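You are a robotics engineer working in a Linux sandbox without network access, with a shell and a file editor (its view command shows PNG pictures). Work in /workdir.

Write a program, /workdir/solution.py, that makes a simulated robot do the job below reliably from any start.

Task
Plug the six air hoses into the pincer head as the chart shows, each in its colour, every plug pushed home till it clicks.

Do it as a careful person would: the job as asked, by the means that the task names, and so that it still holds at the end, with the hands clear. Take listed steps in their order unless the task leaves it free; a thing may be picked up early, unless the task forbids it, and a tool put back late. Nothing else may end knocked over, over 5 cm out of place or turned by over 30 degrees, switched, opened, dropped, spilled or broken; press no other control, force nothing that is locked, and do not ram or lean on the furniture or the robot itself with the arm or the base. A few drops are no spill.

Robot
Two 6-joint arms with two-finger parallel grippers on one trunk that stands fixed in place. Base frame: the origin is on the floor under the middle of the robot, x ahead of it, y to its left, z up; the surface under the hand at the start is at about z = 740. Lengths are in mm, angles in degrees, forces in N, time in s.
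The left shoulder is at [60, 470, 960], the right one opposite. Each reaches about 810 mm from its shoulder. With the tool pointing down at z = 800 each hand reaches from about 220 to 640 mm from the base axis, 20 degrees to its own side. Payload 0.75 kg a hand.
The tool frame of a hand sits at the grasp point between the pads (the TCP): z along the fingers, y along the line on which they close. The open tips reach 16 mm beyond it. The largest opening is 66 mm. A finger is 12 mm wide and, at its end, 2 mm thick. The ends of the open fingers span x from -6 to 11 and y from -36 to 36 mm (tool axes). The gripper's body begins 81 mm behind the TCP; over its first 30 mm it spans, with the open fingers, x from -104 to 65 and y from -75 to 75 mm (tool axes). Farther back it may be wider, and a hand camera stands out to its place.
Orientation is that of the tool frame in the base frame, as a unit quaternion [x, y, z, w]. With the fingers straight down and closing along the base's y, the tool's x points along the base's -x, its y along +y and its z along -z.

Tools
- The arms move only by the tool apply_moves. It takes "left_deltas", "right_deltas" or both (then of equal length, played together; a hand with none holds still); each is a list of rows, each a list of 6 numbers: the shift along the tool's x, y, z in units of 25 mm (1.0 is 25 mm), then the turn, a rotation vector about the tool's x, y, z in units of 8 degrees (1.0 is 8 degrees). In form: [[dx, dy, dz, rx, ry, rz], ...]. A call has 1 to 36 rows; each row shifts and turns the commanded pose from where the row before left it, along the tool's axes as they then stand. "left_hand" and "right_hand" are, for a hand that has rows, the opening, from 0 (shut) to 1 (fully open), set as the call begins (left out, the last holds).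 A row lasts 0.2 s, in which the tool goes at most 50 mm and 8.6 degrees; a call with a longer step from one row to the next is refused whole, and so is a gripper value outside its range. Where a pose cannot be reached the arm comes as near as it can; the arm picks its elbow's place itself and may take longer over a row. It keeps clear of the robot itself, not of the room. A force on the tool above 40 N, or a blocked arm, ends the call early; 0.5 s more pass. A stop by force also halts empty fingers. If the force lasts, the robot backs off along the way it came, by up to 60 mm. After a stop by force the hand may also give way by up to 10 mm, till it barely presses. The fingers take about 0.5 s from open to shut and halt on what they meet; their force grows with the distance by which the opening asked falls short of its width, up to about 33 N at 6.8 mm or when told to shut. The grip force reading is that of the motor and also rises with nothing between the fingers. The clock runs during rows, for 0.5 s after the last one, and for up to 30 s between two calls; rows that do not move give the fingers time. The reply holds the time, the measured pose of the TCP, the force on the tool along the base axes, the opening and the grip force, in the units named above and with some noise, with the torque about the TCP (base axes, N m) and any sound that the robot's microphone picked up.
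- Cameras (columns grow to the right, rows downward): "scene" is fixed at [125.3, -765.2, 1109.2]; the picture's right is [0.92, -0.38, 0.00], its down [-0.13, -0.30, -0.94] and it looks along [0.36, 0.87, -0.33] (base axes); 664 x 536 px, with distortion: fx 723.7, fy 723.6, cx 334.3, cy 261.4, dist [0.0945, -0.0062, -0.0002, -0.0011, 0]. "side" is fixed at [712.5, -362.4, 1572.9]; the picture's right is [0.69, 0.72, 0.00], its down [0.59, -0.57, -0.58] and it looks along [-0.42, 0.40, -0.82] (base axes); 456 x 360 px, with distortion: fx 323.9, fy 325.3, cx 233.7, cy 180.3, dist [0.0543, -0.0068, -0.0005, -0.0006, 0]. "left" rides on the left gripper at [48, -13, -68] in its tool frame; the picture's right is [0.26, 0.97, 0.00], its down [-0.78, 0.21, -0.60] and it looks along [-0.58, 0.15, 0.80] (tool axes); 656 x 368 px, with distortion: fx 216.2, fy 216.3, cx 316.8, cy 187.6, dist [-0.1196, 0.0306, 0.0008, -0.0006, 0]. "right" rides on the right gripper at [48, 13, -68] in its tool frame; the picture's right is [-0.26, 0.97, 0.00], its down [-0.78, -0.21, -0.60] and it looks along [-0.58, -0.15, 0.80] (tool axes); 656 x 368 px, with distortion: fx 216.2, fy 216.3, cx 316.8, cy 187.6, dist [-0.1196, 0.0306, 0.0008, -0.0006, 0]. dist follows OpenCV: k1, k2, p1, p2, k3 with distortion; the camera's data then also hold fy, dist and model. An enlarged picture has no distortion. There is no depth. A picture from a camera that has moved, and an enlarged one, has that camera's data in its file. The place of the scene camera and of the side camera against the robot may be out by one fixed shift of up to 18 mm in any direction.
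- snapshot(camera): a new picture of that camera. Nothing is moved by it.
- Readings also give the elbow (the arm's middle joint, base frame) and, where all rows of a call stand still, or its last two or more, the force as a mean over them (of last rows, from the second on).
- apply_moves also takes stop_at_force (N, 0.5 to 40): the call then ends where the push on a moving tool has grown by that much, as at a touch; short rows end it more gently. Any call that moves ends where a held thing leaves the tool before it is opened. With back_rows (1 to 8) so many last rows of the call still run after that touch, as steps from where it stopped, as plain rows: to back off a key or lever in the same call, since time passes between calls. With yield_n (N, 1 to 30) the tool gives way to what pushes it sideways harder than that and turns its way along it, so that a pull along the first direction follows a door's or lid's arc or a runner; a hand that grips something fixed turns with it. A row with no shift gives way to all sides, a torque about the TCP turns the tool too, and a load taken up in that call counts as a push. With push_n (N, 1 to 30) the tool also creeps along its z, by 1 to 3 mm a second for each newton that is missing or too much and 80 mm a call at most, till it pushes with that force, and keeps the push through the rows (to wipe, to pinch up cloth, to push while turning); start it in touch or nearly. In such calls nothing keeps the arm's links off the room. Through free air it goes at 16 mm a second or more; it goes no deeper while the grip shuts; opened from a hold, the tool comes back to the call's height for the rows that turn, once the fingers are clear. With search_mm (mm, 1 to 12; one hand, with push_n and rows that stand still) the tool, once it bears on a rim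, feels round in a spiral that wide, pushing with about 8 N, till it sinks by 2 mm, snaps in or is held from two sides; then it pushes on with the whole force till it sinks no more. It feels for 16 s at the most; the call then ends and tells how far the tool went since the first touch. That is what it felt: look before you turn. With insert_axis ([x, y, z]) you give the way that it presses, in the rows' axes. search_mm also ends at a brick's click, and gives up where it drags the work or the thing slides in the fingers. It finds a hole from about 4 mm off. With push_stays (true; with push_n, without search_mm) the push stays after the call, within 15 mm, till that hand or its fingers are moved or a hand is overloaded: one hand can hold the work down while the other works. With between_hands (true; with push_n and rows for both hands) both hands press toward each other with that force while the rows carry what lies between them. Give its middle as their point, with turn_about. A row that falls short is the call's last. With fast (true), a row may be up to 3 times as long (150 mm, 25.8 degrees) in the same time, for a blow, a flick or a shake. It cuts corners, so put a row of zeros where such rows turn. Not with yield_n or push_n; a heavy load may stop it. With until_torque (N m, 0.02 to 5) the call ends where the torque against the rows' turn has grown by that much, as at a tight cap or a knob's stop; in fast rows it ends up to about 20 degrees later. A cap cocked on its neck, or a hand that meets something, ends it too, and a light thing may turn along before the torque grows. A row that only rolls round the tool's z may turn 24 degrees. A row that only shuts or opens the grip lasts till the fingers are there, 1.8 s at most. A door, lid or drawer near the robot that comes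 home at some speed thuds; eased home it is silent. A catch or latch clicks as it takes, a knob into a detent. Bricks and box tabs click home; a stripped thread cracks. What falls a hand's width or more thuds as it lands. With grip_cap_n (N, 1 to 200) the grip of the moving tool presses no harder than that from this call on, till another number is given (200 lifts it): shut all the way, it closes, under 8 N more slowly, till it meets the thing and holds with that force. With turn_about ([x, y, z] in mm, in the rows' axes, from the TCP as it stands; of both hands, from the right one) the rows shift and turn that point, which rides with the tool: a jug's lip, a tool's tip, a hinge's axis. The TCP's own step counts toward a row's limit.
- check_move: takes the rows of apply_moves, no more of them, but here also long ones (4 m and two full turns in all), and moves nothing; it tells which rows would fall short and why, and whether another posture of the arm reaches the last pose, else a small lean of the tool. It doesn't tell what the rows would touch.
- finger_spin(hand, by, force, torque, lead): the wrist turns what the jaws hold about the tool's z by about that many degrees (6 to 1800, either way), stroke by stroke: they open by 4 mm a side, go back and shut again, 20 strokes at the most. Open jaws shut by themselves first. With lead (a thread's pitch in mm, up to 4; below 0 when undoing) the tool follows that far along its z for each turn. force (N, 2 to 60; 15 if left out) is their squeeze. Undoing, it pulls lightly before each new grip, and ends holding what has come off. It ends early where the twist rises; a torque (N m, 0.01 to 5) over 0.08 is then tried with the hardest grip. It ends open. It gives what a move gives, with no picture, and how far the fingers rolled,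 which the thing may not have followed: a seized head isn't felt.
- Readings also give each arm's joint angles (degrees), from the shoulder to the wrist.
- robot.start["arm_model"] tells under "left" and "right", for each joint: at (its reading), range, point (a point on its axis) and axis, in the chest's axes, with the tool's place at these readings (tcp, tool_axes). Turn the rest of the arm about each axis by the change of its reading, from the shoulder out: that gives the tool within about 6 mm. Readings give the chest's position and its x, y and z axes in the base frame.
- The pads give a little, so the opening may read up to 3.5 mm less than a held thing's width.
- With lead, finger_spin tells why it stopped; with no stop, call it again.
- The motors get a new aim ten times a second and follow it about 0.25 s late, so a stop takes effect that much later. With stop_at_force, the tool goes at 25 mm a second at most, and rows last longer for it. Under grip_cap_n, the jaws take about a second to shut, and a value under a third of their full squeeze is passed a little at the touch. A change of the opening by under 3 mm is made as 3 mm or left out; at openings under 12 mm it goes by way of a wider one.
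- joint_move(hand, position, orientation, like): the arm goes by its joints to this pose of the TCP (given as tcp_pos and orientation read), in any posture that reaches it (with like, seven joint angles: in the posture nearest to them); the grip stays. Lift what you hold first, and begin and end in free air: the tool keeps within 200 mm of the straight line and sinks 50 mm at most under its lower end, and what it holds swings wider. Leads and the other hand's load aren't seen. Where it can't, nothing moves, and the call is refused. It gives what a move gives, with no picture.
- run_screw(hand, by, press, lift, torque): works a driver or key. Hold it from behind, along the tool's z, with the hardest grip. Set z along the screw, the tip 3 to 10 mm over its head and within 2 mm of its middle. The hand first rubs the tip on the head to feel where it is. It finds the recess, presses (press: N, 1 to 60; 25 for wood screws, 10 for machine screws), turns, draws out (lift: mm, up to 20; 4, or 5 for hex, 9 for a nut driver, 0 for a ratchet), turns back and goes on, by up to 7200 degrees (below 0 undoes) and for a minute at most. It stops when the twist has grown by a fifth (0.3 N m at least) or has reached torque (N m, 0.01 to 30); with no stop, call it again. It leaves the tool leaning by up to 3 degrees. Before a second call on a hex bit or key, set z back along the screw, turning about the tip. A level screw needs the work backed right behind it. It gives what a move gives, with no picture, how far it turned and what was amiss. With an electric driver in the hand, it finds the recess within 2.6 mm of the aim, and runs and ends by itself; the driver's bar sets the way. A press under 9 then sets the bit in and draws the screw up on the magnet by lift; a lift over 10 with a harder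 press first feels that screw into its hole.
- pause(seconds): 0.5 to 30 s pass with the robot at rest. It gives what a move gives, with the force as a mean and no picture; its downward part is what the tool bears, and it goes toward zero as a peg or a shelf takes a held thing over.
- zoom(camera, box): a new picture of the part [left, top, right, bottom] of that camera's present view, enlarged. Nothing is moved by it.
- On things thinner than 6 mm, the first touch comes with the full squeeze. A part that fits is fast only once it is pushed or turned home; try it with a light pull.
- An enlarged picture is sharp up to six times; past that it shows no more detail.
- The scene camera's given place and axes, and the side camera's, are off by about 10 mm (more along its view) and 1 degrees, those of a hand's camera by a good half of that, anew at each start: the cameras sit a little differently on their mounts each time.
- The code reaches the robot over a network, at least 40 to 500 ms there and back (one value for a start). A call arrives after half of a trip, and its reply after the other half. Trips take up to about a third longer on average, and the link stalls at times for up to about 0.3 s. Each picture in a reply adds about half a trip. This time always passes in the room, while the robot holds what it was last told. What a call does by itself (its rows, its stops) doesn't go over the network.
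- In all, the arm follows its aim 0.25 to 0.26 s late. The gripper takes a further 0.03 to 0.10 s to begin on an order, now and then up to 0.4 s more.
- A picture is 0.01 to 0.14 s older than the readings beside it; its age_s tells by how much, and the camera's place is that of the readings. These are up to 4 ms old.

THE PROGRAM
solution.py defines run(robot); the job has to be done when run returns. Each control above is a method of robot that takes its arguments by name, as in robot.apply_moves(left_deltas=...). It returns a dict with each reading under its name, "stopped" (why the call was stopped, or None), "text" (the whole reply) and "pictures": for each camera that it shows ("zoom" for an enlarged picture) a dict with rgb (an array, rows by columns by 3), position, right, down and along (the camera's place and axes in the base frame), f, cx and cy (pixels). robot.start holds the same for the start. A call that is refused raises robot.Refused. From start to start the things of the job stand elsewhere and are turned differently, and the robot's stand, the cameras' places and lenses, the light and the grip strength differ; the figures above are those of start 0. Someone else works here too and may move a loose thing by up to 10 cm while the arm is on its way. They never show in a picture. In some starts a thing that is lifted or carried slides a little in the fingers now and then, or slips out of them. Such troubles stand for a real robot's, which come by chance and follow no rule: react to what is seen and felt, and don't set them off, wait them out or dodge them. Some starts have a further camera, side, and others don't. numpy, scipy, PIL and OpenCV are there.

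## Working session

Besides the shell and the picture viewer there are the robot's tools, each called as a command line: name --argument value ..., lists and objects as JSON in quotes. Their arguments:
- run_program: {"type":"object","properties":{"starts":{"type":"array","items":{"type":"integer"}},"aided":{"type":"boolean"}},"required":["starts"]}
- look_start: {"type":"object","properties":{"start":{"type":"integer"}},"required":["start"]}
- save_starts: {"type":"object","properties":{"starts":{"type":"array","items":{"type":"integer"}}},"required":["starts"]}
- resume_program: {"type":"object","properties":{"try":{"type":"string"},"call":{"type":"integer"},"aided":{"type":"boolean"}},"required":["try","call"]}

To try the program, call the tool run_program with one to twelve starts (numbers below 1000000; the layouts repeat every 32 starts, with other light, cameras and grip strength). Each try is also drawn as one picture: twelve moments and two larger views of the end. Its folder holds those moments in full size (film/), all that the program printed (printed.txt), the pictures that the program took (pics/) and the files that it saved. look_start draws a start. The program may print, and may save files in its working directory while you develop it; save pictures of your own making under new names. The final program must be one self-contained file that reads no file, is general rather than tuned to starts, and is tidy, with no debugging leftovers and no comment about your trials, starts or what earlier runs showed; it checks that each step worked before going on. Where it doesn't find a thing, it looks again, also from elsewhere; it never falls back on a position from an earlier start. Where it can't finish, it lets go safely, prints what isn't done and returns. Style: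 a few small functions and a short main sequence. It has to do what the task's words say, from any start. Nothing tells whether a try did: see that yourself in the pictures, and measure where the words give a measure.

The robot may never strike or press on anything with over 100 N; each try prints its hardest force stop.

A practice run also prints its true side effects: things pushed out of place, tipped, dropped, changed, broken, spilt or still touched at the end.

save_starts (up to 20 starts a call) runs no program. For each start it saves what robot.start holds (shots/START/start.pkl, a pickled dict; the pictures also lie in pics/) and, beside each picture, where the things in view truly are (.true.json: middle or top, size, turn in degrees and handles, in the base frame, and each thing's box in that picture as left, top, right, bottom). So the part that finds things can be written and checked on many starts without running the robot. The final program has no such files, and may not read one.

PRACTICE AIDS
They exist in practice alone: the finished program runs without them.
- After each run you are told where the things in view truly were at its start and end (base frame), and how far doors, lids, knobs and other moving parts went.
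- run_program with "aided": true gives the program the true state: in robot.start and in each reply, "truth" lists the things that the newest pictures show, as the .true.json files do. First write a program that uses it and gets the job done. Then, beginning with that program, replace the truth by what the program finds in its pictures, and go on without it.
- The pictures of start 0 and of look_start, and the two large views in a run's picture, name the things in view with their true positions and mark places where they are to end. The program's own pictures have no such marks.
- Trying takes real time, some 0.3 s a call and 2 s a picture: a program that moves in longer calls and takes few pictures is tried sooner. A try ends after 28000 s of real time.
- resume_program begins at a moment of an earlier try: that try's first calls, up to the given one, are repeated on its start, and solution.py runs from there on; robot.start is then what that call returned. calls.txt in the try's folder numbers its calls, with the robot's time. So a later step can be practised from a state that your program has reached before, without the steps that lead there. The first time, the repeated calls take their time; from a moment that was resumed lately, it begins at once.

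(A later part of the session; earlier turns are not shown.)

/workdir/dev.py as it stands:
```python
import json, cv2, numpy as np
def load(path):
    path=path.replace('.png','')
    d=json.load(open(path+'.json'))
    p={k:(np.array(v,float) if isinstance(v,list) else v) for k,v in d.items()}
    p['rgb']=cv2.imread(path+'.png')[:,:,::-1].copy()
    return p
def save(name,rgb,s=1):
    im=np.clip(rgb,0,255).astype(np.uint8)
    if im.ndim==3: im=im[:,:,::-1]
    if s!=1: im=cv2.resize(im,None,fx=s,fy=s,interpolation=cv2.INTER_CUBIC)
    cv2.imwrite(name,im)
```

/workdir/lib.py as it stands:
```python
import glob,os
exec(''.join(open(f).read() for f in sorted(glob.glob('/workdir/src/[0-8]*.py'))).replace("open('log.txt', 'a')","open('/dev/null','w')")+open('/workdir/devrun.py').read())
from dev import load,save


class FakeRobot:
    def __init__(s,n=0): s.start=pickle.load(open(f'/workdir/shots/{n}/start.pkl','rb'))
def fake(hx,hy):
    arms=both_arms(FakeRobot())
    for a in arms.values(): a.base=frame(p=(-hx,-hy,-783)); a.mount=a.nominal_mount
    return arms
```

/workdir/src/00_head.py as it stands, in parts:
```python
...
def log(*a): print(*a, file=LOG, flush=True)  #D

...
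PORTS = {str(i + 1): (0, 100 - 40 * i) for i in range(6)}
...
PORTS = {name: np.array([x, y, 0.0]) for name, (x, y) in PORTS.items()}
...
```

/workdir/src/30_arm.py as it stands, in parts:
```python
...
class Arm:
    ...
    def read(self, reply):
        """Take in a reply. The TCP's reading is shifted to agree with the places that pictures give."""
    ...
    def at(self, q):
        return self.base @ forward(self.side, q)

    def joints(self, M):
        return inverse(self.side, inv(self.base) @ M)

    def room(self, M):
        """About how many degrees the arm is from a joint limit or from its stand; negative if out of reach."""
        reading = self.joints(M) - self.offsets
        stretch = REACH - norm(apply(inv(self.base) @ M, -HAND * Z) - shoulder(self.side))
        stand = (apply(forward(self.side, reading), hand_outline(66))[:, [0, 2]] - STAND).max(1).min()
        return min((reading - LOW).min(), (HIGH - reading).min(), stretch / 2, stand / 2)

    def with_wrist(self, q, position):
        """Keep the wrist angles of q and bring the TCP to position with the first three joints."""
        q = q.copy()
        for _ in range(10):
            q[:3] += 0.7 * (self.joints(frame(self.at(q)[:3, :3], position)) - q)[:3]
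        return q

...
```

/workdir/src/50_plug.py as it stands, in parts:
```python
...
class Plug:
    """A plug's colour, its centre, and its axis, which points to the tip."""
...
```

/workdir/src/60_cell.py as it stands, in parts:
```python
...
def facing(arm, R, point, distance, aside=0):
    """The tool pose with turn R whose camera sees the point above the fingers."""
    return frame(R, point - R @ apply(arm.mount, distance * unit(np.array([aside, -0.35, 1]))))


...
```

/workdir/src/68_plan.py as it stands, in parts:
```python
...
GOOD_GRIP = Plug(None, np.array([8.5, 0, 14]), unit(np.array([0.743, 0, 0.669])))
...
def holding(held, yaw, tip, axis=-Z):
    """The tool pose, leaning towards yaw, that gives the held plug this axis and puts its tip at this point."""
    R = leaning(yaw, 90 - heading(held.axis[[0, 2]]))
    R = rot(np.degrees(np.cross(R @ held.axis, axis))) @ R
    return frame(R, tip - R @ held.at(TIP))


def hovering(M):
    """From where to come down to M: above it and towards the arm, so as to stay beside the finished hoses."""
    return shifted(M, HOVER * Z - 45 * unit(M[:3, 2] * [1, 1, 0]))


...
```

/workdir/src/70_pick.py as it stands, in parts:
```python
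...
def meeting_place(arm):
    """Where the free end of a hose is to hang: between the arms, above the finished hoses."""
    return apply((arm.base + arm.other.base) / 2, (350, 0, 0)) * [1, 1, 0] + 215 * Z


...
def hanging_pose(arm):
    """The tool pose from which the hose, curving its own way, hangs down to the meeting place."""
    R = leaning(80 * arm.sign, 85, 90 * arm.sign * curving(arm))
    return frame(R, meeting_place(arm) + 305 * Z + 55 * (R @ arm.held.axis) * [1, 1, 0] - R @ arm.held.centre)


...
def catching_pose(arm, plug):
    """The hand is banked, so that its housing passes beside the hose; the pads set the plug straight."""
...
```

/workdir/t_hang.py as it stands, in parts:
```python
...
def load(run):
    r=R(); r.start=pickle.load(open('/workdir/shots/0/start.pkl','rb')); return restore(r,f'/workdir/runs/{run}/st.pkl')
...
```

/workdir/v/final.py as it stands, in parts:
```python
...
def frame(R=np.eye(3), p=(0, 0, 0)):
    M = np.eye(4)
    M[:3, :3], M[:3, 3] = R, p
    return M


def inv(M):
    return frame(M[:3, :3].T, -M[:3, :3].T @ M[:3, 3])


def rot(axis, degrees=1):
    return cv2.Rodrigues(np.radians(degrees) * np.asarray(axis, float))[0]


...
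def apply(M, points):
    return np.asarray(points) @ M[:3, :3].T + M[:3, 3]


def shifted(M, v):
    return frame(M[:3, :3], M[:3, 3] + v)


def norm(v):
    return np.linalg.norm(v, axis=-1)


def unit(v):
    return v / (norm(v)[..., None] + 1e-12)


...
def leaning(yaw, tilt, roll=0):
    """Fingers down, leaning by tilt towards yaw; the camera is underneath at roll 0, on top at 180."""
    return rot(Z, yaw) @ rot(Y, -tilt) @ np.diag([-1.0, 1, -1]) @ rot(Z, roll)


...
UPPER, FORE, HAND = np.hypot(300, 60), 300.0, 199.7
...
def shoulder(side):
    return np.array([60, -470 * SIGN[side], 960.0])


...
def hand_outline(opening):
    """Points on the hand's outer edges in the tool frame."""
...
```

```bash
cd /workdir; sed -n 60,100p runs/064_start150/log.txt | cut -c1-200; cat > t_gap2.py <<'EOF'
import re,sys,glob,pickle
from lib import *
from scipy.spatial import cKDTree
from multiprocessing import Pool
def dense(opening):
    p=hand_outline(opening).reshape(-1,6,3)
    return np.vstack([np.linspace(e[0],e[-1],max(2,int(norm(e[0]-e[-1])/6)+1)) for e in p]+[np.linspace((x,-77,z),(x,77,z),26) for x in (-24,24) for z in (-73,-99)])
def one(run):
    arms=fake(400,0)
    st,_,_=pickle.load(open(run+'/st.pkl','rb'))
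    for s,a in arms.items(): a.base,a.offsets=st[s][:2]
    cur={};out=[];tag='';started=False;pend={};lastt=None
    def flush():
        if not pend: return
        if len(cur)==2 and started:
            best=(1e9,)
            for k in np.linspace(0,1,9)[1:]:
                P={};
                for s,a in arms.items():
                    q0,p0,w0=cur[s];q1,p1,w1=pend.get(s,cur[s])
                    M=a.at(a.with_wrist(q0+k*(q1-q0),p0+k*(p1-p0))) if s in pend else frame(a.at(q0)[:3,:3],p0)
                    P[s]=apply(M,dense(int(w1)))
                d=cKDTree(P['left']).query(P['right'])[0].min()
                best=min(best,(d,k))
            out.append((best[0],best[1],lastt,tag,''.join(s[0] for s in pend)))
        cur.update(pend);pend.clear()
    for l in open(run+'/log.txt'):
        m=re.match(r'   ([lr]) ([\d.]+) p \[(.*?)\] e .*? q \[(.*?)\] w ([-\d.]+)',l)
        if m:
            t=float(m[2])
            if t!=lastt: flush()
            lastt=t
            pend[{'l':'left','r':'right'}[m[1]]]=(np.array(m[4].split(),float),np.array(m[3].split(),float),float(m[5]))
        else:
            w=l.split()
            if w and w[0] in('HOSE','PORT','held','shut','hanging','started','stands','HOME','near','inspect','PECK','above'):
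                flush();tag=' '.join(w[:4]) if w[0]=='PORT' else tag.split('|')[0]+'|'+w[0]
                if w[0]=='HOSE': started=True; tag='HOSE'
    return run,out
if __name__=='__main__':
    runs=sorted(glob.glob('runs/'+sys.argv[1]+'*'))
    with Pool(8) as p:
        for run,out in p.map(one,runs):
            print(run,['%.0f k%.1f t%.0f %s %s'%o for o in sorted(out) if o[0]<float(sys.argv[2])][:6])
EOF
nproc; time python3 t_gap2.py 064 30
```

```text
shut [ 5.8 -0.  16.1] [7.4 0.  6.7]
   r 196.1 p [ -10.1 -214.1   20.9] e [  0.6  -0.8 -10.8] F [ 3.4  3.2 -5.5] q [31 36 99 63 43 68] w 12.2 
   r 199.7 p [ -54.1 -245.7  227.2] e [-0.4 -5.4 -2.8] F [ 0.3 -0.4 -3.5] q [45 13 83  1 75 85] w 12.2 
   r 207.6 p [ -63.3 -243.8  554.1] e [-9.6 -3.5  9.1] F [-0.5  0.4 -0. ] q [45  4 43  4 82 86] w 12.2 
   r 215.4 p [-114.2  -75.6  525.6] e [ 2.8 -2.3  4.2] F [1.5 1.5 3.2] q [53  4 72 57 32 34] w 12.2 
   l 223.2 p [-141.9    3.4  269.7] e [ 16.5  33.8 -17.7] F [-1.8  4.4 -2.1] q [ 66  -9 112 -28  41  47] w 66.0 
   l 224.8 p [-157.6  -27.4  281.1] e [ 0.8  3.  -6.3] F [-1.8  4.4 -1.6] q [ 70  -8 111 -34  38  46] w 66.0 
   l 232.9 p [-97.   -5.8 293.9] e [-0.2 -5.4  6.6] F [-0.8 -0.7  2.5] q [ 40  -2 103  44  50 -65] w 66.0 
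hanging [-86.3 -99.9 215. ] [red[-69.5 -89.4 215.6]h110p-84s0.54, red[-120.    -6.3  219.1]h-116p-43s0.11, red[-84.  -27.9 193.9]h55p-48s0.15, red[-84.  -27.9 193.9]h55p-48s0.15, red[-84.  -27.9 193.9
   l 241.8 p [-66.1 -42.4 264.7] e [ 0.2  4.7 -5.9] F [-4.5  4.5 -1.8] q [ 40  11  89  41  57 -43] w 32.0 
   l 243.3 p [-67.7 -62.9 253.9] e [-0.9  0.3 -0.3] F [-4.3  4.3 -2. ] q [ 43  14  87  41  54 -41] w 32.0 
   l 244.7 p [-67.  -77.2 240.9] e [ 0.3 -1.4 -0.4] F [-4.4  5.8 -0.1] q [ 44  16  87  41  51 -42] w 32.0 
   l 246.1 p [-66.5 -84.6 231.8] e [1.1 1.1 0.5] F [-3.9  4.9 -0.5] q [ 45  17  86  42  50 -42] w 32.0 
   l 247.9 p [-65.5 -86.3 232.3] e [ 1.  -1.7  0.5] F [-1.6  2.1  0.5] q [ 45  18  86  42  50 -42] w 12.5 
shut [10.3  0.  14. ] [7.5 0.  6.6]
   r 252.5 p [-142.5 -195.8  241.2] e [-3.   3.6  5.5] F [0.7 0.8 2.1] q [ 50  -7 119  42  29 -55] w 12.2 
PORT TOE red left -80 3 252.5
   l 256.4 p [ 56.6  44.1 171.7] e [-2.  -3.9  3.8] F [-0.3  0.2  2.1] q [ 23  22  94  58  49 -91] w 12.5 
   r 256.4 p [-23.2  -6.2 227.2] e [ 4.2 -5.  -9.9] F [-5.4 -9.6 -2.1] q [ 56  35  59   9  40 -13] w 12.2 
held [10.5  0.2 13.6] tip [25.9  0.8 27.8] ang 42.8 1.7 [0.42, 0.45, 0.46]
   r 259.6 p [ -9.4 -99.3 195.5] e [-3.6  5.4 -6.7] F [ 5.5  6.6 -0.4] q [ 48  23  86  26  29 -34] w 12.2 
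   l 262.8 p [60.3 46.3 49.7] e [ 1.3 -0.8 -2.2] F [-5.   1.5  0.9] q [  23   36   97   69   42 -108] w 12.5 
   l 265.1 p [ 70.7 -14.4  51.1] e [ 0.3  2.5 -0.9] F [-5.7  3.3  1.8] q [ 29  41  86  64  40 -96] w 12.5 
   l 267.1 p [68.9  1.2 44.4] e [ 2.  -1.6  3.4] F [0.  0.5 2.1] q [  27   40   89   68   40 -101] w 12.5 
   l 269.1 p [67.6  2.7 43.3] e [ 0.8 -0.1  2.3] F [-0.1  0.   2.9] q [  27   40   89   67   40 -102] w 12.5 
   l 271.1 p [66.8  4.3 40.3] e [-0.1  1.5 -0.6] F [-1.2  0.4  1.2] q [  27   40   90   68   40 -103] w 12.5 
   l 273.0 p [67.5  1.6 41.9] e [ 0.6 -1.2  0.9] F [ 0.9 -0.6  2.4] q [  27   40   89   68   40 -102] w 12.5 
   l 275.0 p [67.6  3.4 40.7] e [ 0.7  0.6 -0.3] F [ 1.6 -0.3  2.7] q [  27   40   89   68   40 -102] w 12.5 
above [0.6 0.5 2.8]
   l 276.5 p [67.   4.3 35.4] e [0.1 1.5 0.5] F [-1.8  1.1  3.8] q [  27   41   90   69   39 -103] w 12.5 
   l 277.9 p [67.3  3.8 33.8] e [ 2.7 -2.8  6.5] F [-1.7  2.2  7.7] q [  27   41   90   69   39 -103] w 12.5 
     press 4 sunk 1.7 [0. 0. 0.] 0
   l 279.3 p [67.2  3.9 33.7] e [ 0.2 -0.4 -0. ] F [-5.   4.   5.7] q [  27   41   89   69   39 -103] w 12.5 
     press 0 sunk 1.7 [-0.  0.  0.] 0
   l 280.7 p [67.1  3.6 30.8] e [ 4.9 -5.  12.5] F [-1.1  1.4 10.4] q [  27   41   90   69   39 -104] w 12.5 
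     press 8 sunk 2.9 [0. 0. 0.] 0
   l 282.1 p [67.4  3.3 31. ] e [ 0.3 -0.6  0.2] F [-2.8  3.5  5.3] q [  27   41   89   69   39 -104] w 12.5 
     press 0 sunk 2.7 [0. 0. 0.] 0
started [ 0.7  0.6 -6.9]
   l 283.4 p [65.3  3.6 26.7] e [-2.1  0.3 -4.3] F [-3.5  2.   2.6] q [  27   42   90   69   39 -104] w 27.7 
   l 284.6 p [60.  16.1 45.7] e [-2.8 -4.7 -9.5] F [ 5.9 -3.5 -4.2] q [  26   38   92   66   41 -101] w 27.7 
2
runs/064_start129 ['16 k0.1 t2450 PORT 6 left 10|held l', '18 k1.0 t2445 PORT 6 left 10 lr', '28 k0.1 t1081 PORT 5 right 20|held r']
runs/064_start130 ['3 k0.4 t907 PORT 2 right -10|held r', '3 k0.4 t1172 PORT 1 right -10|held r', '8 k1.0 t1166 PORT 1 right -10 rl', '10 k1.0 t901 PORT 2 right -10 rl', '18 k0.2 t639 PORT 5 right 20|held r', '25 k0.1 t359 PORT 3 left -20|held l']
runs/064_start131 ['2 k0.1 t1031 PORT 1 right -10|held r', '4 k0.1 t791 PORT 2 right -10|held r', '9 k1.0 t1026 PORT 1 right -10 rl', '9 k1.0 t786 PORT 2 right -10 rl', '18 k0.1 t552 PORT 5 right 20|held r', '22 k0.1 t311 PORT 3 left -20|held l']
runs/064_start133 ['16 k1.0 t528 PORT 5 right 20 rl', '18 k0.1 t1041 PORT 4 right 10|held r', '18 k0.1 t774 PORT 2 right 30|held r', '19 k0.4 t976 HOSE|hanging l', '20 k0.1 t532 PORT 5 right 20|held r', '21 k1.0 t770 PORT 2 right 30 rl']
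runs/064_start134 ['2 k0.1 t1035 PORT 1 right -10|held r', '3 k0.2 t814 PORT 2 right -10|held r', '8 k1.0 t809 PORT 2 right -10 rl', '8 k1.0 t1030 PORT 1 right -10 rl', '16 k0.1 t570 PORT 5 right 20|held r', '22 k1.0 t566 PORT 5 right 20 rl']
runs/064_start135 ['5 k0.1 t1920 PORT 6 left 10|held l', '11 k1.0 t1913 PORT 6 left 10 lr', '21 k0.1 t1002 PORT 2 right 20|held r', '22 k0.1 t384 PORT 3 right 20|held r', '24 k0.1 t698 PORT 5 right 20|held r', '25 k0.2 t1270 PORT 4 right 10|held r']
runs/064_start138 ['14 k0.1 t1422 PORT 4 left 10|held l', '19 k1.0 t1417 PORT 4 left 10 lr', '26 k0.1 t665 PORT 5 right 20|held r', '27 k0.1 t1176 PORT 1 right 10|held r']
runs/064_start140 ['2 k0.1 t1815 PORT 6 left 10|held l', '7 k1.0 t1809 PORT 6 left 10 lr', '21 k0.1 t656 PORT 5 right 20|held r', '22 k0.1 t376 PORT 3 left -20|held l', '23 k0.1 t941 PORT 2 right 20|held r', '24 k0.1 t1203 PORT 4 right 0|held r']
runs/064_start144 ['3 k0.1 t1762 PORT 6 left 10|held l', '8 k1.0 t1757 PORT 6 left 10 lr', '23 k0.1 t1503 PORT 4 left 0|held l', '24 k0.1 t397 PORT 3 left -20|held l', '24 k1.0 t1498 PORT 4 left 0 lr', '28 k1.0 t1254 PORT 1 left -90|held l']
runs/064_start150 ['4 k0.2 t1702 PORT 6 left 10|held l', '6 k0.1 t2090 PORT 6 left 10|held l', '11 k1.0 t1697 PORT 6 left 10 lr', '12 k1.0 t2086 PORT 6 left 10 lr', '27 k0.1 t1109 PORT 4 right 20|held r', '27 k1.0 t1439 PORT 4 left 0 lr']
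runs/064_start156 ['8 k0.1 t1887 PORT 6 left 10|held l', '14 k1.0 t1881 PORT 6 left 10 lr', '24 k0.1 t619 PORT 5 right 20|held r', '26 k0.1 t1278 PORT 4 right 20|held r', '28 k0.1 t1614 PORT 4 left 0|held l', '28 k1.0 t1608 PORT 4 left 0 lr']
runs/064_start159 ['7 k0.1 t1791 PORT 6 left 10|held l', '12 k1.0 t1786 PORT 6 left 10 lr', '28 k1.0 t1519 PORT 4 left 0 lr', '29 k0.1 t1524 PORT 4 left 0|held l']
real	1m16.168s
user	2m27.668s
sys	0m0.160s
```

```bash
cd /workdir; cat > t_gap3.py <<'EOF'
from t_gap2 import *
def gap(A,B,o1,o2,f=dense): return cKDTree(apply(A,f(o1))).query(apply(B,f(o2)))[0].min()
for run in ('runs/064_start130','runs/064_start140','runs/064_start150','runs/064_start133'):
    arms=fake(400,0)
    st,_,_=pickle.load(open(run+'/st.pkl','rb'))
    for s,a in arms.items(): a.base,a.offsets,a.mount=st[s][:3]
    print(run,inv(a.base)[:3,3])
    for l in open(run+'/log.txt'):
        if l.startswith('held') and prev.startswith('PORT'):
            w=prev.split(); arm=arms[w[-4]]; yaw=float(w[-3]); port=' '.join(w[1:-4])
            v=[np.array(x.split(),float) for x in re.findall(r'\[(.*?)\]',l)[:2]]
            held=Plug('red',v[0],unit(v[1]-v[0]))
            M0=holding(held,yaw,PORTS[port]); M=hovering(M0); o=arm.other
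            R = leaning(o.sign * max(65, 120 - abs(yaw)), 48)
            s=f'{port:10} {arm.side[0]} {yaw:4.0f}'
            for d in (200,230,260):
                W=facing(o,R,apply(M,held.centre),d,-0.33*o.sign)
                s+=' | %d room %4.1f gap %3.0f(%3.0f) desc %3.0f'%(d,o.room(W),gap(M,W,12,28),gap(M,W,12,28,hand_outline),min(gap(shifted(M,-k*Z),W,12,28) for k in range(0,120,10)))
            print(s)
        if l.split() and l.split()[0] in('PORT','held'): prev=l
EOF
python3 t_gap3.py
```

```text
runs/064_start130 [329.5 -97.  781. ]
TOE red    r   90 | 200 room 17.6 gap  63( 63) desc  48 | 230 room 17.2 gap  84( 84) desc  74 | 260 room 17.5 gap 109(109) desc 101
3          l  -20 | 200 room 40.7 gap  23( 23) desc  21 | 230 room 45.2 gap  44( 44) desc  44 | 260 room 45.4 gap  71( 71) desc  71
TOE blue   l  -80 | 200 room 15.1 gap  58( 59) desc  57 | 230 room 16.4 gap  80( 80) desc  80 | 260 room 18.3 gap 105(105) desc 105
5          r   20 | 200 room 29.9 gap  18( 18) desc  11 | 230 room 30.2 gap  37( 37) desc  36 | 260 room 30.9 gap  60( 60) desc  60
LEFT red   l  -90 | 200 room 10.3 gap  68( 68) desc  55 | 230 room 11.2 gap  91( 91) desc  81 | 260 room 12.7 gap 116(116) desc 107
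2          r  -10 | 200 room 42.5 gap   7(  8) desc   1 | 230 room 45.4 gap  15( 15) desc  14 | 260 room 48.9 gap  39( 39) desc  39
LEFT blue  l  -90 | 200 room 14.8 gap  67( 67) desc  54 | 230 room 15.1 gap  91( 91) desc  79 | 260 room 15.8 gap 116(116) desc 105
1          r  -10 | 200 room 45.0 gap   7(  8) desc   1 | 230 room 48.6 gap  15( 15) desc  14 | 260 room 52.7 gap  39( 39) desc  39
RIGHT blue r   80 | 200 room -11.4 gap  51( 51) desc  46 | 230 room -2.2 gap  70( 70) desc  70 | 260 room  6.6 gap  96( 96) desc  96
4          l  -20 | 200 room 44.4 gap  23( 23) desc  22 | 230 room 43.1 gap  44( 44) desc  44 | 260 room 42.5 gap  72( 72) desc  72
6          r  100 | 200 room  4.6 gap  73( 74) desc  72 | 230 room 12.4 gap 103(103) desc  98 | 260 room 19.7 gap 131(131) desc 124
RIGHT red  r   90 | 200 room -1.4 gap  62( 62) desc  49 | 230 room  7.2 gap  84( 84) desc  75 | 260 room 15.2 gap 108(108) desc 102
4          l  -20 | 200 room 44.5 gap  25( 25) desc  24 | 230 room 43.2 gap  46( 46) desc  46 | 260 room 42.6 gap  73( 73) desc  73
runs/064_start140 [339.2  59.7 779.9]
TOE red    r   80 | 200 room  8.2 gap  55( 55) desc  54 | 230 room  9.7 gap  77( 77) desc  77 | 260 room 11.7 gap 103(103) desc 103
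3          l  -20 | 200 room 35.1 gap  18( 18) desc  16 | 230 room 36.7 gap  41( 41) desc  41 | 260 room 38.8 gap  67( 67) desc  67
TOE blue   l  -90 | 200 room 23.0 gap  64( 64) desc  49 | 230 room 22.3 gap  88( 88) desc  76 | 260 room 22.2 gap 114(114) desc 103
5          r   20 | 200 room 32.4 gap  22( 22) desc  18 | 230 room 35.0 gap  42( 42) desc  42 | 260 room 38.3 gap  68( 68) desc  68
LEFT red   l  -80 | 200 room 19.0 gap  48( 48) desc  45 | 230 room 27.5 gap  71( 71) desc  71 | 260 room 27.5 gap  98( 98) desc  98
2          r   20 | 200 room 43.9 gap  23( 23) desc  18 | 230 room 42.4 gap  42( 42) desc  42 | 260 room 41.6 gap  69( 69) desc  69
LEFT blue  l  -90 | 200 room  3.6 gap  65( 66) desc  54 | 230 room 12.9 gap  89( 89) desc  80 | 260 room 21.7 gap 116(116) desc 107
4          r    0 | 200 room 50.6 gap  22( 22) desc  17 | 230 room 46.6 gap  42( 42) desc  42 | 260 room 42.3 gap  67( 67) desc  67
1          l  -80 | 200 room 26.4 gap  62( 62) desc  62 | 230 room 27.4 gap  85( 85) desc  85 | 260 room 27.7 gap 111(111) desc 111
RIGHT red  r   90 | 200 room 12.9 gap  67( 67) desc  58 | 230 room 13.2 gap  90( 90) desc  84 | 260 room 14.1 gap 116(116) desc 111
4          l    0 | 200 room 49.1 gap  18( 18) desc  17 | 230 room 46.0 gap  42( 42) desc  42 | 260 room 42.5 gap  69( 69) desc  69
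RIGHT blue r   90 | 200 room 17.2 gap  66( 66) desc  55 | 230 room 16.7 gap  89( 89) desc  81 | 260 room 16.8 gap 115(115) desc 108
6          l   10 | 200 room 53.9 gap   7(  8) desc   1 | 230 room 49.6 gap  19( 19) desc  19 | 260 room 44.8 gap  45( 45) desc  45
runs/064_start150 [434.4 100.6 782.3]
TOE red    l  -80 | 200 room 20.5 gap  57( 57) desc  56 | 230 room 24.3 gap  80( 80) desc  80 | 260 room 23.2 gap 106(106) desc 106
3          r   30 | 200 room 40.6 gap  26( 26) desc  22 | 230 room 44.6 gap  47( 47) desc  47 | 260 room 49.2 gap  73( 73) desc  73
TOE blue   l  -90 | 200 room  0.8 gap  68( 68) desc  55 | 230 room 10.8 gap  92( 92) desc  81 | 260 room 20.2 gap 118(118) desc 108
5          r   20 | 200 room 44.8 gap  24( 24) desc  21 | 230 room 48.0 gap  46( 46) desc  46 | 260 room 51.6 gap  72( 72) desc  72
LEFT red   l  -80 | 200 room -17.8 gap  63( 63) desc  62 | 230 room -8.3 gap  85( 85) desc  85 | 260 room  0.8 gap 111(111) desc 111
4          r   20 | 200 room 48.2 gap  24( 24) desc  21 | 230 room 51.9 gap  46( 46) desc  46 | 260 room 53.0 gap  71( 71) desc  71
2          l  -70 | 200 room 13.2 gap  47( 47) desc  47 | 230 room 21.8 gap  71( 71) desc  71 | 260 room 25.6 gap  98( 98) desc  98
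LEFT blue  l  -90 | 200 room -35.9 gap  80( 80) desc  72 | 230 room -25.8 gap 104(104) desc  98 | 260 room -16.1 gap 129(129) desc 124
4          r   20 | 200 room 48.1 gap  24( 24) desc  20 | 230 room 51.8 gap  46( 46) desc  46 | 260 room 53.0 gap  70( 70) desc  70
1          l  -70 | 200 room -4.2 gap  52( 52) desc  52 | 230 room  4.4 gap  75( 75) desc  75 | 260 room 12.6 gap 102(102) desc 102
RIGHT red  r   80 | 200 room 14.4 gap  62( 62) desc  60 | 230 room 14.5 gap  83( 83) desc  83 | 260 room 15.1 gap 109(109) desc 109
4          l    0 | 200 room 26.1 gap  21( 21) desc  20 | 230 room 30.3 gap  45( 45) desc  45 | 260 room 33.6 gap  72( 72) desc  72
RIGHT blue r   70 | 200 room 20.2 gap  50( 50) desc  49 | 230 room 19.8 gap  71( 71) desc  71 | 260 room 19.9 gap  96( 96) desc  96
6          l   10 | 200 room 52.3 gap   3(  6) desc   3 | 230 room 49.3 gap  19( 19) desc  19 | 260 room 45.9 gap  45( 45) desc  45
RIGHT blue r   70 | 200 room 20.3 gap  73( 74) desc  73 | 230 room 19.8 gap  96( 96) desc  96 | 260 room 19.9 gap 122(122) desc 122
RIGHT blue r   70 | 200 room 20.2 gap  58( 58) desc  58 | 230 room 19.8 gap  81( 81) desc  81 | 260 room 19.9 gap 107(107) desc 107
6          l   10 | 200 room 52.3 gap   2(  4) desc   2 | 230 room 49.2 gap  18( 18) desc  18 | 260 room 45.9 gap  44( 44) desc  44
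runs/064_start133 [446.2  45.4 786.2]
TOE red    r   70 | 200 room 18.1 gap  31( 31) desc  31 | 230 room 18.6 gap  54( 54) desc  54 | 260 room 19.6 gap  82( 82) desc  82
3          l  -20 | 200 room 42.9 gap  31( 31) desc  27 | 230 room 44.4 gap  52( 52) desc  52 | 260 room 46.4 gap  76( 76) desc  76
TOE blue   l  -80 | 200 room 23.1 gap  64( 64) desc  62 | 230 room 26.6 gap  86( 86) desc  86 | 260 room 25.6 gap 111(111) desc 111
5          r   20 | 200 room 44.7 gap  14( 14) desc  14 | 230 room 46.9 gap  37( 37) desc  37 | 260 room 49.6 gap  65( 65) desc  65
LEFT red   l  -70 | 200 room  8.1 gap  52( 52) desc  47 | 230 room 17.6 gap  72( 72) desc  72 | 260 room 26.5 gap  97( 97) desc  97
2          r   30 | 200 room 41.6 gap  12( 12) desc   9 | 230 room 45.1 gap  34( 34) desc  34 | 260 room 49.2 gap  62( 62) desc  62
LEFT blue  l  -90 | 200 room -13.4 gap  80( 80) desc  72 | 230 room -3.3 gap 105(105) desc  98 | 260 room  6.4 gap 130(130) desc 124
4          r   10 | 200 room 50.6 gap  12( 12) desc  11 | 230 room 47.6 gap  35( 35) desc  35 | 260 room 44.1 gap  64( 64) desc  64
1          l  -70 | 200 room 20.9 gap  58( 58) desc  58 | 230 room 24.5 gap  80( 80) desc  80 | 260 room 23.8 gap 106(106) desc 106
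RIGHT red  r   80 | 200 room 23.0 gap  48( 48) desc  48 | 230 room 22.0 gap  70( 70) desc  70 | 260 room 21.7 gap  96( 96) desc  96
4          l    0 | 200 room 40.1 gap  31( 31) desc  28 | 230 room 38.1 gap  52( 52) desc  52 | 260 room 35.1 gap  78( 78) desc  78
RIGHT blue r   80 | 200 room 16.5 gap  44( 44) desc  43 | 230 room 26.3 gap  67( 67) desc  67 | 260 room 27.7 gap  93( 93) desc  93
6          l    0 | 200 room 37.5 gap  32( 32) desc  28 | 230 room 34.0 gap  53( 53) desc  53 | 260 room 30.2 gap  78( 78) desc  78
```

```bash
cd /workdir; python3 - <<'EOF'
s=open('t_gap2.py').read()
s=s.replace("P[s]=apply(M,dense(int(w1)))","""P[s]=apply(M,dense(int(w1)))
                    q=a.joints(M); el=apply(a.base,shoulder(s)+rot(Z,a.sign*q[0])@rot(Y,q[1])@[60,0,300]); F[s]=np.linspace(apply(M,-HAND*Z),el,16)""").replace("P={};","P={};F={}")
s=s.replace("best=min(best,(d,k))","""f=min(cKDTree(P['left']).query(F['right'])[0].min()-45,cKDTree(P['right']).query(F['left'])[0].min()-45,cKDTree(F['left']).query(F['right'])[0].min()-90)
                best=min(best,(d,k,'h'),(f,k,'F'))""").replace("tag,''.join(s[0] for s in pend)))","tag,''.join(s[0] for s in pend)+best[2]))")
s=s.replace("if o[0]<float(sys.argv[2])][:6]","if o[0]<float(sys.argv[2]) and not (len(sys.argv)>3 and re.match(r'PORT \\d',o[3]) and o[4][-1]=='h' and (o[3].endswith('held') or '|' not in o[3] and o[1]==1))][:6]")
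open('t_gap2.py','w').write(s)
EOF
time python3 t_gap2.py 06[24] 35 x
```

```text
runs/062_start111 []
runs/062_start116 ['34 k0.1 t1164 PORT 1 left -80|above lh', '34 k0.1 t1165 PORT 1 left -80|above lh']
runs/062_start117 []
runs/062_start119 []
runs/062_start120 []
runs/062_start121 []
runs/062_start122 []
runs/062_start123 []
runs/062_start124 []
runs/062_start126 []
runs/062_start127 []
runs/062_start145 []
runs/064_start129 ['33 k1.0 t1475 PORT 2 left -70|started lh', '33 k0.1 t1476 PORT 2 left -70|started lh']
runs/064_start130 []
runs/064_start131 []
runs/064_start133 ['19 k0.4 t976 HOSE|hanging lh', '22 k0.8 t969 HOSE|hanging lh']
runs/064_start134 []
runs/064_start135 []
runs/064_start138 []
runs/064_start140 []
runs/064_start144 []
runs/064_start150 ['32 k0.4 t472 HOSE|hanging lh']
runs/064_start156 ['33 k1.0 t1058 PORT 2 left -70|started lh', '33 k0.1 t1059 PORT 2 left -70|started lh']
runs/064_start159 []
real	2m53.451s
user	5m40.955s
sys	0m0.195s
```

```bash
cd /workdir; grep -n "^HOSE\|^hanging\|^shut\| 9[4-9][0-9]\.[0-9] p" runs/064_start133/log.txt | sed 's/ \+/ /g' | awk -F: '$1>560' | head -40 | cut -c1-170
```

```text
578:shut [ 9.2 0. 13.8] [7.5 0. 6.7]
679:HOSE ('4', 'RIGHT red') 1232.3
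689:shut [ 7.6 0. 16.9] [7.4 0. 6.7]
696:hanging [-95.8 -48. 215. ] [red[-78.1 -61.7 216.2]h-120p-86s0.64, red[-41.6 -55.5 144.8]h-99p-70s0.25, red[-84.9 -42.9 147.8]h-86p-42s0.22, red[-87. -51. 156.4]h-96p-
702:shut [10.3 -0. 13. ] [ 7.5 -0. 6.6]
814:HOSE ('6', 'RIGHT blue') 1461.6
824:shut [ 7.4 0. 17. ] [ 7.4 -0. 6.7]
831:hanging [-95.8 -48. 215. ] [blue[-70.1 -64.4 200.1]h-81p-86s0.66, blue[-75.9 -59.9 151.6]h89p-36s0.20, blue[-38.8 -68. 156.4]h-180p-61s0.27, blue[-74.6 -31.2 140.7]h1
837:shut [10.8 -0. 13. ] [ 7.5 -0. 6.6]
```

```bash
cd /workdir; sed -n 550,585p runs/064_start133/log.txt | sed 's/ \+/ /g' | cut -c1-170
```

```text
 r 1049.7 p [ -8.2 -21.6 40.8] e [ 0.6 -0.4 1.1] F [0.8 1.6 1.9] q [ 64 49 70 -56 46 89] w 12.6 
 r 1051.6 p [ -8.8 -21.4 39.4] e [ 0. -0.2 -0.2] F [1.8 0.8 1.6] q [ 64 49 70 -57 46 90] w 12.6 
above [ 0.1 -0.1 2.8]
 r 1053.1 p [ -9.3 -21.4 33.9] e [-0.4 -0.2 0.3] F [-2.2 -3.8 4.8] q [ 64 50 70 -57 46 90] w 12.6 
 r 1054.5 p [ -9.2 -21.3 31.8] e [2.5 3. 7.5] F [-2.2 -4.6 8. ] q [ 64 50 70 -57 46 90] w 12.6 
 press 4 sunk 2.1 [0. 0. 0.] 0
 r 1055.8 p [ -9.3 -21.2 31.8] e [0. 0.2 0. ] F [-2.6 -4.8 4.9] q [ 64 50 70 -57 46 90] w 12.6 
 press 0 sunk 2.1 [-0. -0. 0.] 0
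 r 1057.2 p [ -9. -21.5 29.5] e [ 5.2 5.6 15.8] F [-1.2 -3.6 11.3] q [ 64 50 70 -57 46 91] w 12.6 
 press 8 sunk 2.3 [0. 0. 0.] 0
 r 1058.6 p [ -9.2 -21.4 29.5] e [ 0.1 -0.2 0. ] F [-3.1 -5.5 5. ] q [ 64 51 70 -57 46 90] w 12.6 
 press 0 sunk 2.3 [-0. 0. 0.] 0
started [-0.3 -0.3 -7.1]
 r 1060.8 p [ -9.4 -21.6 29.5] e [-0.3 -0.2 0. ] F [-1.6 -3.4 0.3] q [ 64 51 70 -57 46 90] w 27.7 
 r 1061.9 p [-27. -25.9 41.9] e [ -0.4 -1.8 -16.3] F [ 3.6 8.2 -4.1] q [ 65 47 73 -56 47 90] w 27.7 
 r 1063.1 p [-43.4 -27.8 71.7] e [ 0.3 -1.3 -15.2] F [ 3.9 6.7 -2.5] q [ 67 43 76 -55 50 90] w 27.7 
 r 1064.0 p [-51.1 -29.1 86.2] e [ 1.1 -1.5 -15. ] F [ 3.2 7.6 -2.7] q [ 68 41 77 -54 51 89] w 27.7 
stands 0.97
route right 20 lift 57.0 27.0 0.0
 r 1072.0 p [ 48.9 -357.4 151.5] e [-1.1 2.6 1.5] F [ 6.4 0.5 -0.4] q [ 3 21 96 47 69 73] w 65.5 
 r 1072.9 p [ 48.8 -357.5 151.5] e [-1.2 2.5 1.5] F [ 6.5 0.5 -0.6] q [ 3 21 96 47 69 73] w 65.5 
PORT 4 left 0 50 1072.9
 l 1080.8 p [-42.9 -16.8 83.9] e [ 2.7 3.2 17.9] F [ 1.2 -1.1 2.9] q [ 66 36 85 -55 53 95] w 31.7 
 l 1082.2 p [-41.8 -21.5 74.4] e [ 3.8 -1.5 8.4] F [ 1.2 -1.5 2.1] q [ 67 38 86 -61 52 106] w 31.7 
 l 1084.7 p [-21.5 -19.2 34.8] e [-6.4 0.8 -3.8] F [-3.5 7. 2.4] q [ 64 44 84 -63 48 107] w 31.7 
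 l 1086.7 p [ 0.4 -15.6 28.4] e [ 5.1 4.4 -0.8] F [-4.6 6.2 2.2] q [ 62 46 81 -63 48 105] w 31.7 
 l 1088.7 p [ -5.2 -19.9 29.2] e [-0.5 0.1 -0. ] F [-3.7 7.2 3.1] q [ 63 46 82 -63 47 106] w 31.7 
 l 1090.8 p [ -4.2 -20.7 29.6] e [ 1. -0.8 0.4] F [-2.6 5.2 2.8] q [ 63 46 82 -64 47 107] w 12.6 
shut [ 9.2 0. 13.8] [7.5 0. 6.7]
 l 1092.2 p [ -4.3 -20.7 29.6] e [ -3.6 3.4 -12.5] F [-2.2 5.7 -3.6] q [ 63 46 81 -64 47 106] w 12.6 
 press -6 sunk 0.0 [0. 0. 0.] 0
 l 1096.2 p [ -3.6 -20.9 31.9] e [ -5.2 5.3 -17.9] F [-3.2 2.3 -4.9] q [ 63 46 81 -64 48 106] w 12.6 
 press -10 sunk -2.3 [0. 0. 0.] 2
 l 1100.1 p [ 1.8 -28.4 47.9] e [ -1.9 -0.2 -12. ] F [ 1.8 -3.3 -3.2] q [ 63 45 80 -65 48 106] w 12.6 
 press -14 sunk -18.4 [0. 0. 0.] 4
 l 1101.5 p [ -5. -23.7 38.7] e [-0.8 -3. -9.2] F [ 3.6 -6.3 -3.3] q [ 63 45 81 -62 48 104] w 12.6 
```

```bash
cd /workdir; sed -n 500,530p runs/064_start133/log.txt | sed 's/ \+/ /g' | cut -c1-170
```

```text
 l 950.8 p [-150.3 26.6 282.7] e [ 7.7 14.4 -10.9] F [-1.6 4.8 -2.5] q [ 68 -6 107 -30 40 43] w 65.9 
 l 951.9 p [-156. 16.1 287.1] e [ 2. 3.9 -6.5] F [-1.8 5.2 -2.2] q [ 69 -5 107 -31 39 42] w 65.9 
 l 959.6 p [-106.5 32.1 302.2] e [-1.8 -5.9 8.6] F [-0.2 -0.5 2.4] q [ 42 0 99 42 50 -62] w 65.9 
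hanging [-95.8 -48. 215. ] [blue[-123.8 42.5 215.4]h-30p-78s0.12, blue[-139.6 41.4 225.5]h49p-33s0.11, blue[-137.1 38.4 219.9]h50p-47s0.11, blue[-138.2 41.1 224.4]h49p-32
 l 969.2 p [-153. 11.8 349.4] e [ 5. -0.4 -9.2] F [ 2.9 -5.2 2.6] q [ 68 -5 95 -23 49 32] w 65.9 
 l 976.3 p [-110.1 38.8 364.3] e [-5.4 0.7 5.7] F [-2. 0.5 0.3] q [ 42 -2 89 37 59 -53] w 65.9 
hanging [-95.8 -48. 280. ] [blue[-75.2 -37.9 258.8]h-161p-85s0.61, blue[-138.2 33.9 283. ]h-110p-66s0.11, blue[-140.5 30.6 284.2]h66p-37s0.13, blue[-140.4 30.6 284.1]h66p
 l 984.6 p [-72.2 11.4 303.6] e [-1.2 0.6 -4.5] F [-6.2 4.3 -2.8] q [ 39 9 87 48 59 -44] w 31.7 
 l 986.1 p [-67.6 -3.1 293.6] e [ 4.2 4.2 -0.2] F [-5.2 5. -1.9] q [ 40 12 86 48 56 -44] w 31.7 
 l 987.7 p [-72. -21.8 282.5] e [ 0.4 -0.5 -0.1] F [-5.7 5.2 -1.4] q [ 42 14 86 49 53 -43] w 31.7 
 l 989.1 p [-72.4 -32. 273.9] e [ 0.4 0.3 -0. ] F [-5.5 5.6 -0.9] q [ 43 15 85 49 52 -44] w 31.7 
 l 990.8 p [-72.3 -33.1 273.6] e [ 0.1 -1.1 -0.3] F [-4.6 4.8 0.1] q [ 43 15 85 49 52 -44] w 12.6 
shut [ 8.8 0. 13. ] [7.5 0. 6.7]
 r 995.0 p [-146.5 -144.7 278.4] e [-1.3 3.2 -0.4] F [3.1 5.1 0.6] q [ 49 -10 113 33 36 -45] w 12.6 
PORT LEFT blue left -90 11 995.0
 l 999.3 p [128.6 137.8 166. ] e [-3.4 -6. -0.2] F [-9.7 2.4 -0.1] q [ 14 39 65 51 70 -91] w 12.6 
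 r 999.3 p [ 6.2 50.5 259.2] e [ 4.5 -3.5 0.5] F [-3.8 -5.4 -1.3] q [ 53 41 42 10 50 -15] w 12.6 
held [13.7 -0.2 19.7] tip [29.7 -0.5 33.4] ang 40.4 -0.8 [0.15, 0.47, 0.47]
 r 1002.8 p [ 3.6 -45.4 224.3] e [-2.7 4.1 -9.9] F [6.6 7.1 0.4] q [ 46 24 79 23 34 -32] w 12.6 
 l 1005.9 p [132.9 140.2 62. ] e [ 1. -6. 3.8] F [-5.6 0.8 1. ] q [ 14 48 70 57 62 -106] w 12.6 
 l 1007.9 p [134.5 90.1 55.6] e [ 2.6 8.9 -2.6] F [-9.9 3.6 1.6] q [ 19 52 64 56 59 -99] w 12.6 
 l 1009.8 p [135.8 99.4 52.7] e [ 3.9 -1.8 5.5] F [ 0.9 -0.6 2.3] q [ 18 51 66 57 58 -102] w 12.6 
 l 1011.8 p [130.2 101.5 44.8] e [-1.7 0.3 -2.5] F [-2.9 0.7 2.4] q [ 18 51 67 58 58 -103] w 12.6 
 l 1013.8 p [132.6 101. 48. ] e [ 0.7 -0.2 0.8] F [-0.4 0. 2.1] q [ 18 51 67 58 58 -103] w 12.6 
 l 1015.7 p [132.5 101. 48. ] e [ 0.6 -0.2 0.7] F [ 1. -0.8 2.6] q [ 18 52 66 57 59 -102] w 12.6 
above [ 0.6 -0.1 3.7]
 l 1017.4 p [132.1 100.7 42.3] e [ 0.2 -0.5 1. ] F [0.6 0.6 3.5] q [ 18 52 66 58 58 -103] w 12.6 
 l 1018.8 p [131.7 100.5 40.2] e [ 2.1 -2.4 7.3] F [-0.3 0.6 6.8] q [ 18 52 67 58 58 -104] w 12.6 
 press 4 sunk 2.1 [0. 0. 0.] 0
 l 1020.1 p [131.7 100.5 40.1] e [-0.4 -0.2 -0.1] F [-3.3 1.8 4.9] q [ 18 52 67 58 58 -104] w 12.6 
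 press 0 sunk 2.2 [0. 0. 0.] 0
```

```bash
cd /workdir; cat > t_gap4.py <<'EOF'
from t_gap2 import *
import collections
zs=[]
for f in sorted(glob.glob('runs/0[456]*/log.txt')):
    for l in open(f):
        m=re.match(r'hanging \[(.*?)\] \[(?:red|blue)\[(.*?)\]h.*?s([\d.]+)',l)
        if m and float(m[3])>0.36:
            a,b=np.array(m[1].split(),float),np.array(m[2].split(),float); zs.append((b[2],a[2],f.split('/')[1]))
zs.sort(); print(len(zs),zs[:4],zs[-12:]); print(collections.Counter(z[1] for z in zs))
def gap(A,B,o1,o2,f=dense): return cKDTree(apply(A,f(o1))).query(apply(B,f(o2)))[0].min()
arms=fake(400,0)
st,_,_=pickle.load(open('runs/064_start133/st.pkl','rb'))
for s,a in arms.items(): a.base,a.offsets,a.mount=st[s][:3]
arm=arms['left'];o=arm.other;o.held=GOOD_GRIP
for o.port,arm.port in (('1','TOE red'),('TOE red','1')):
    H=hanging_pose(o); print(o.port,H[:3,3],meeting_place(arm))
    for nearer, higher, swing_time in ((0, 0, 2), (0, 65, 2), (90, 30, 6), (-70, 30, 2), (0, 120, 2), (0, -60, 2)):
        spot=meeting_place(arm) + [0, -nearer * arm.sign, higher]; s=f'{nearer} {higher}'
        for d in (200,230,260):
            Ms=[facing(arm, leaning(yaw * arm.sign, 48), spot, d) for yaw in (45,65,85)]
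            s+=' | '+' '.join('%3.0f/%2.0f'%(gap(M,H,66,12),arm.room(M)) for M in Ms)
        C=catching_pose(arm,Plug('red',spot+[20,0,0],-Z))
        print(s,' catch %3.0f %3.0f'%(gap(C,H,32,12),gap(C@frame(p=-55*Z),H,32,12)))
EOF
python3 t_gap4.py
```

```text
481 [(np.float64(200.1), np.float64(215.0), '064_start133'), (np.float64(200.7), np.float64(215.0), '064_start159'), (np.float64(201.6), np.float64(215.0), '043_start5'), (np.float64(202.3), np.float64(215.0), '045_start42')] [(np.float64(226.8), np.float64(215.0), '057_start113'), (np.float64(227.4), np.float64(215.0), '049_start65'), (np.float64(227.5), np.float64(215.0), '064_start150'), (np.float64(228.2), np.float64(215.0), '062_start111'), (np.float64(229.0), np.float64(215.0), '049_start79'), (np.float64(229.4), np.float64(215.0), '043_start4'), (np.float64(233.5), np.float64(215.0), '043_start13'), (np.float64(241.9), np.float64(215.0), '043_start13'), (np.float64(254.8), np.float64(280.0), '046_start35'), (np.float64(258.8), np.float64(280.0), '064_start133'), (np.float64(265.0), np.float64(280.0), '046_start35'), (np.float64(307.2), np.float64(280.0), '043_start13')]
Counter({np.float64(215.0): 474, np.float64(280.0): 7})
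1 [-123.8  -20.   521.2] [-95.8 -48.  215. ]
0 0 |  67/26  68/21  73/38 |  81/29  81/23  87/41 | 101/33 101/26 108/45  catch 109 102
0 65 |  37/37  38/33  44/47 |  62/40  62/35  69/51 |  88/44  88/38  95/54  catch  72  67
90 30 | 111/29 127/31 140/50 | 131/33 148/35 162/54 | 155/38 172/40 187/49  catch 126 137
-70 30 |  14/35  13/27  16/40 |  30/37  13/28  14/42 |  51/40  31/30  33/44  catch  62  63
0 120 |  43/47  44/43  50/43 |  73/50  73/46  79/45 | 103/53 103/49 109/46  catch  52  48
0 -60 | 111/16 120/10 122/30 | 121/19 121/12 126/33 | 130/23 130/15 136/37  catch 148 152
TOE red [-60.  -31.2 521.2] [-95.8 -48.  215. ]
0 0 | 117/26 102/21  88/38 | 136/29 121/23 106/41 | 153/33 142/26 127/45  catch  86  97
0 65 |  97/37  80/33  64/47 | 123/40 106/35  89/51 | 146/44 132/38 115/54  catch  48  62
90 30 | 164/29 165/31 158/50 | 187/33 189/35 181/54 | 212/38 213/40 206/49  catch 117 133
-70 30 |  46/35  51/27  25/40 |  63/37  70/28  37/42 |  84/40  89/30  56/44  catch  24  34
0 120 | 100/47  84/43  68/43 | 122/50 113/46  98/45 | 146/53 141/49 126/46  catch  19  52
0 -60 | 147/16 142/10 132/30 | 161/19 151/12 139/33 | 173/23 166/15 152/37  catch 124 115
```

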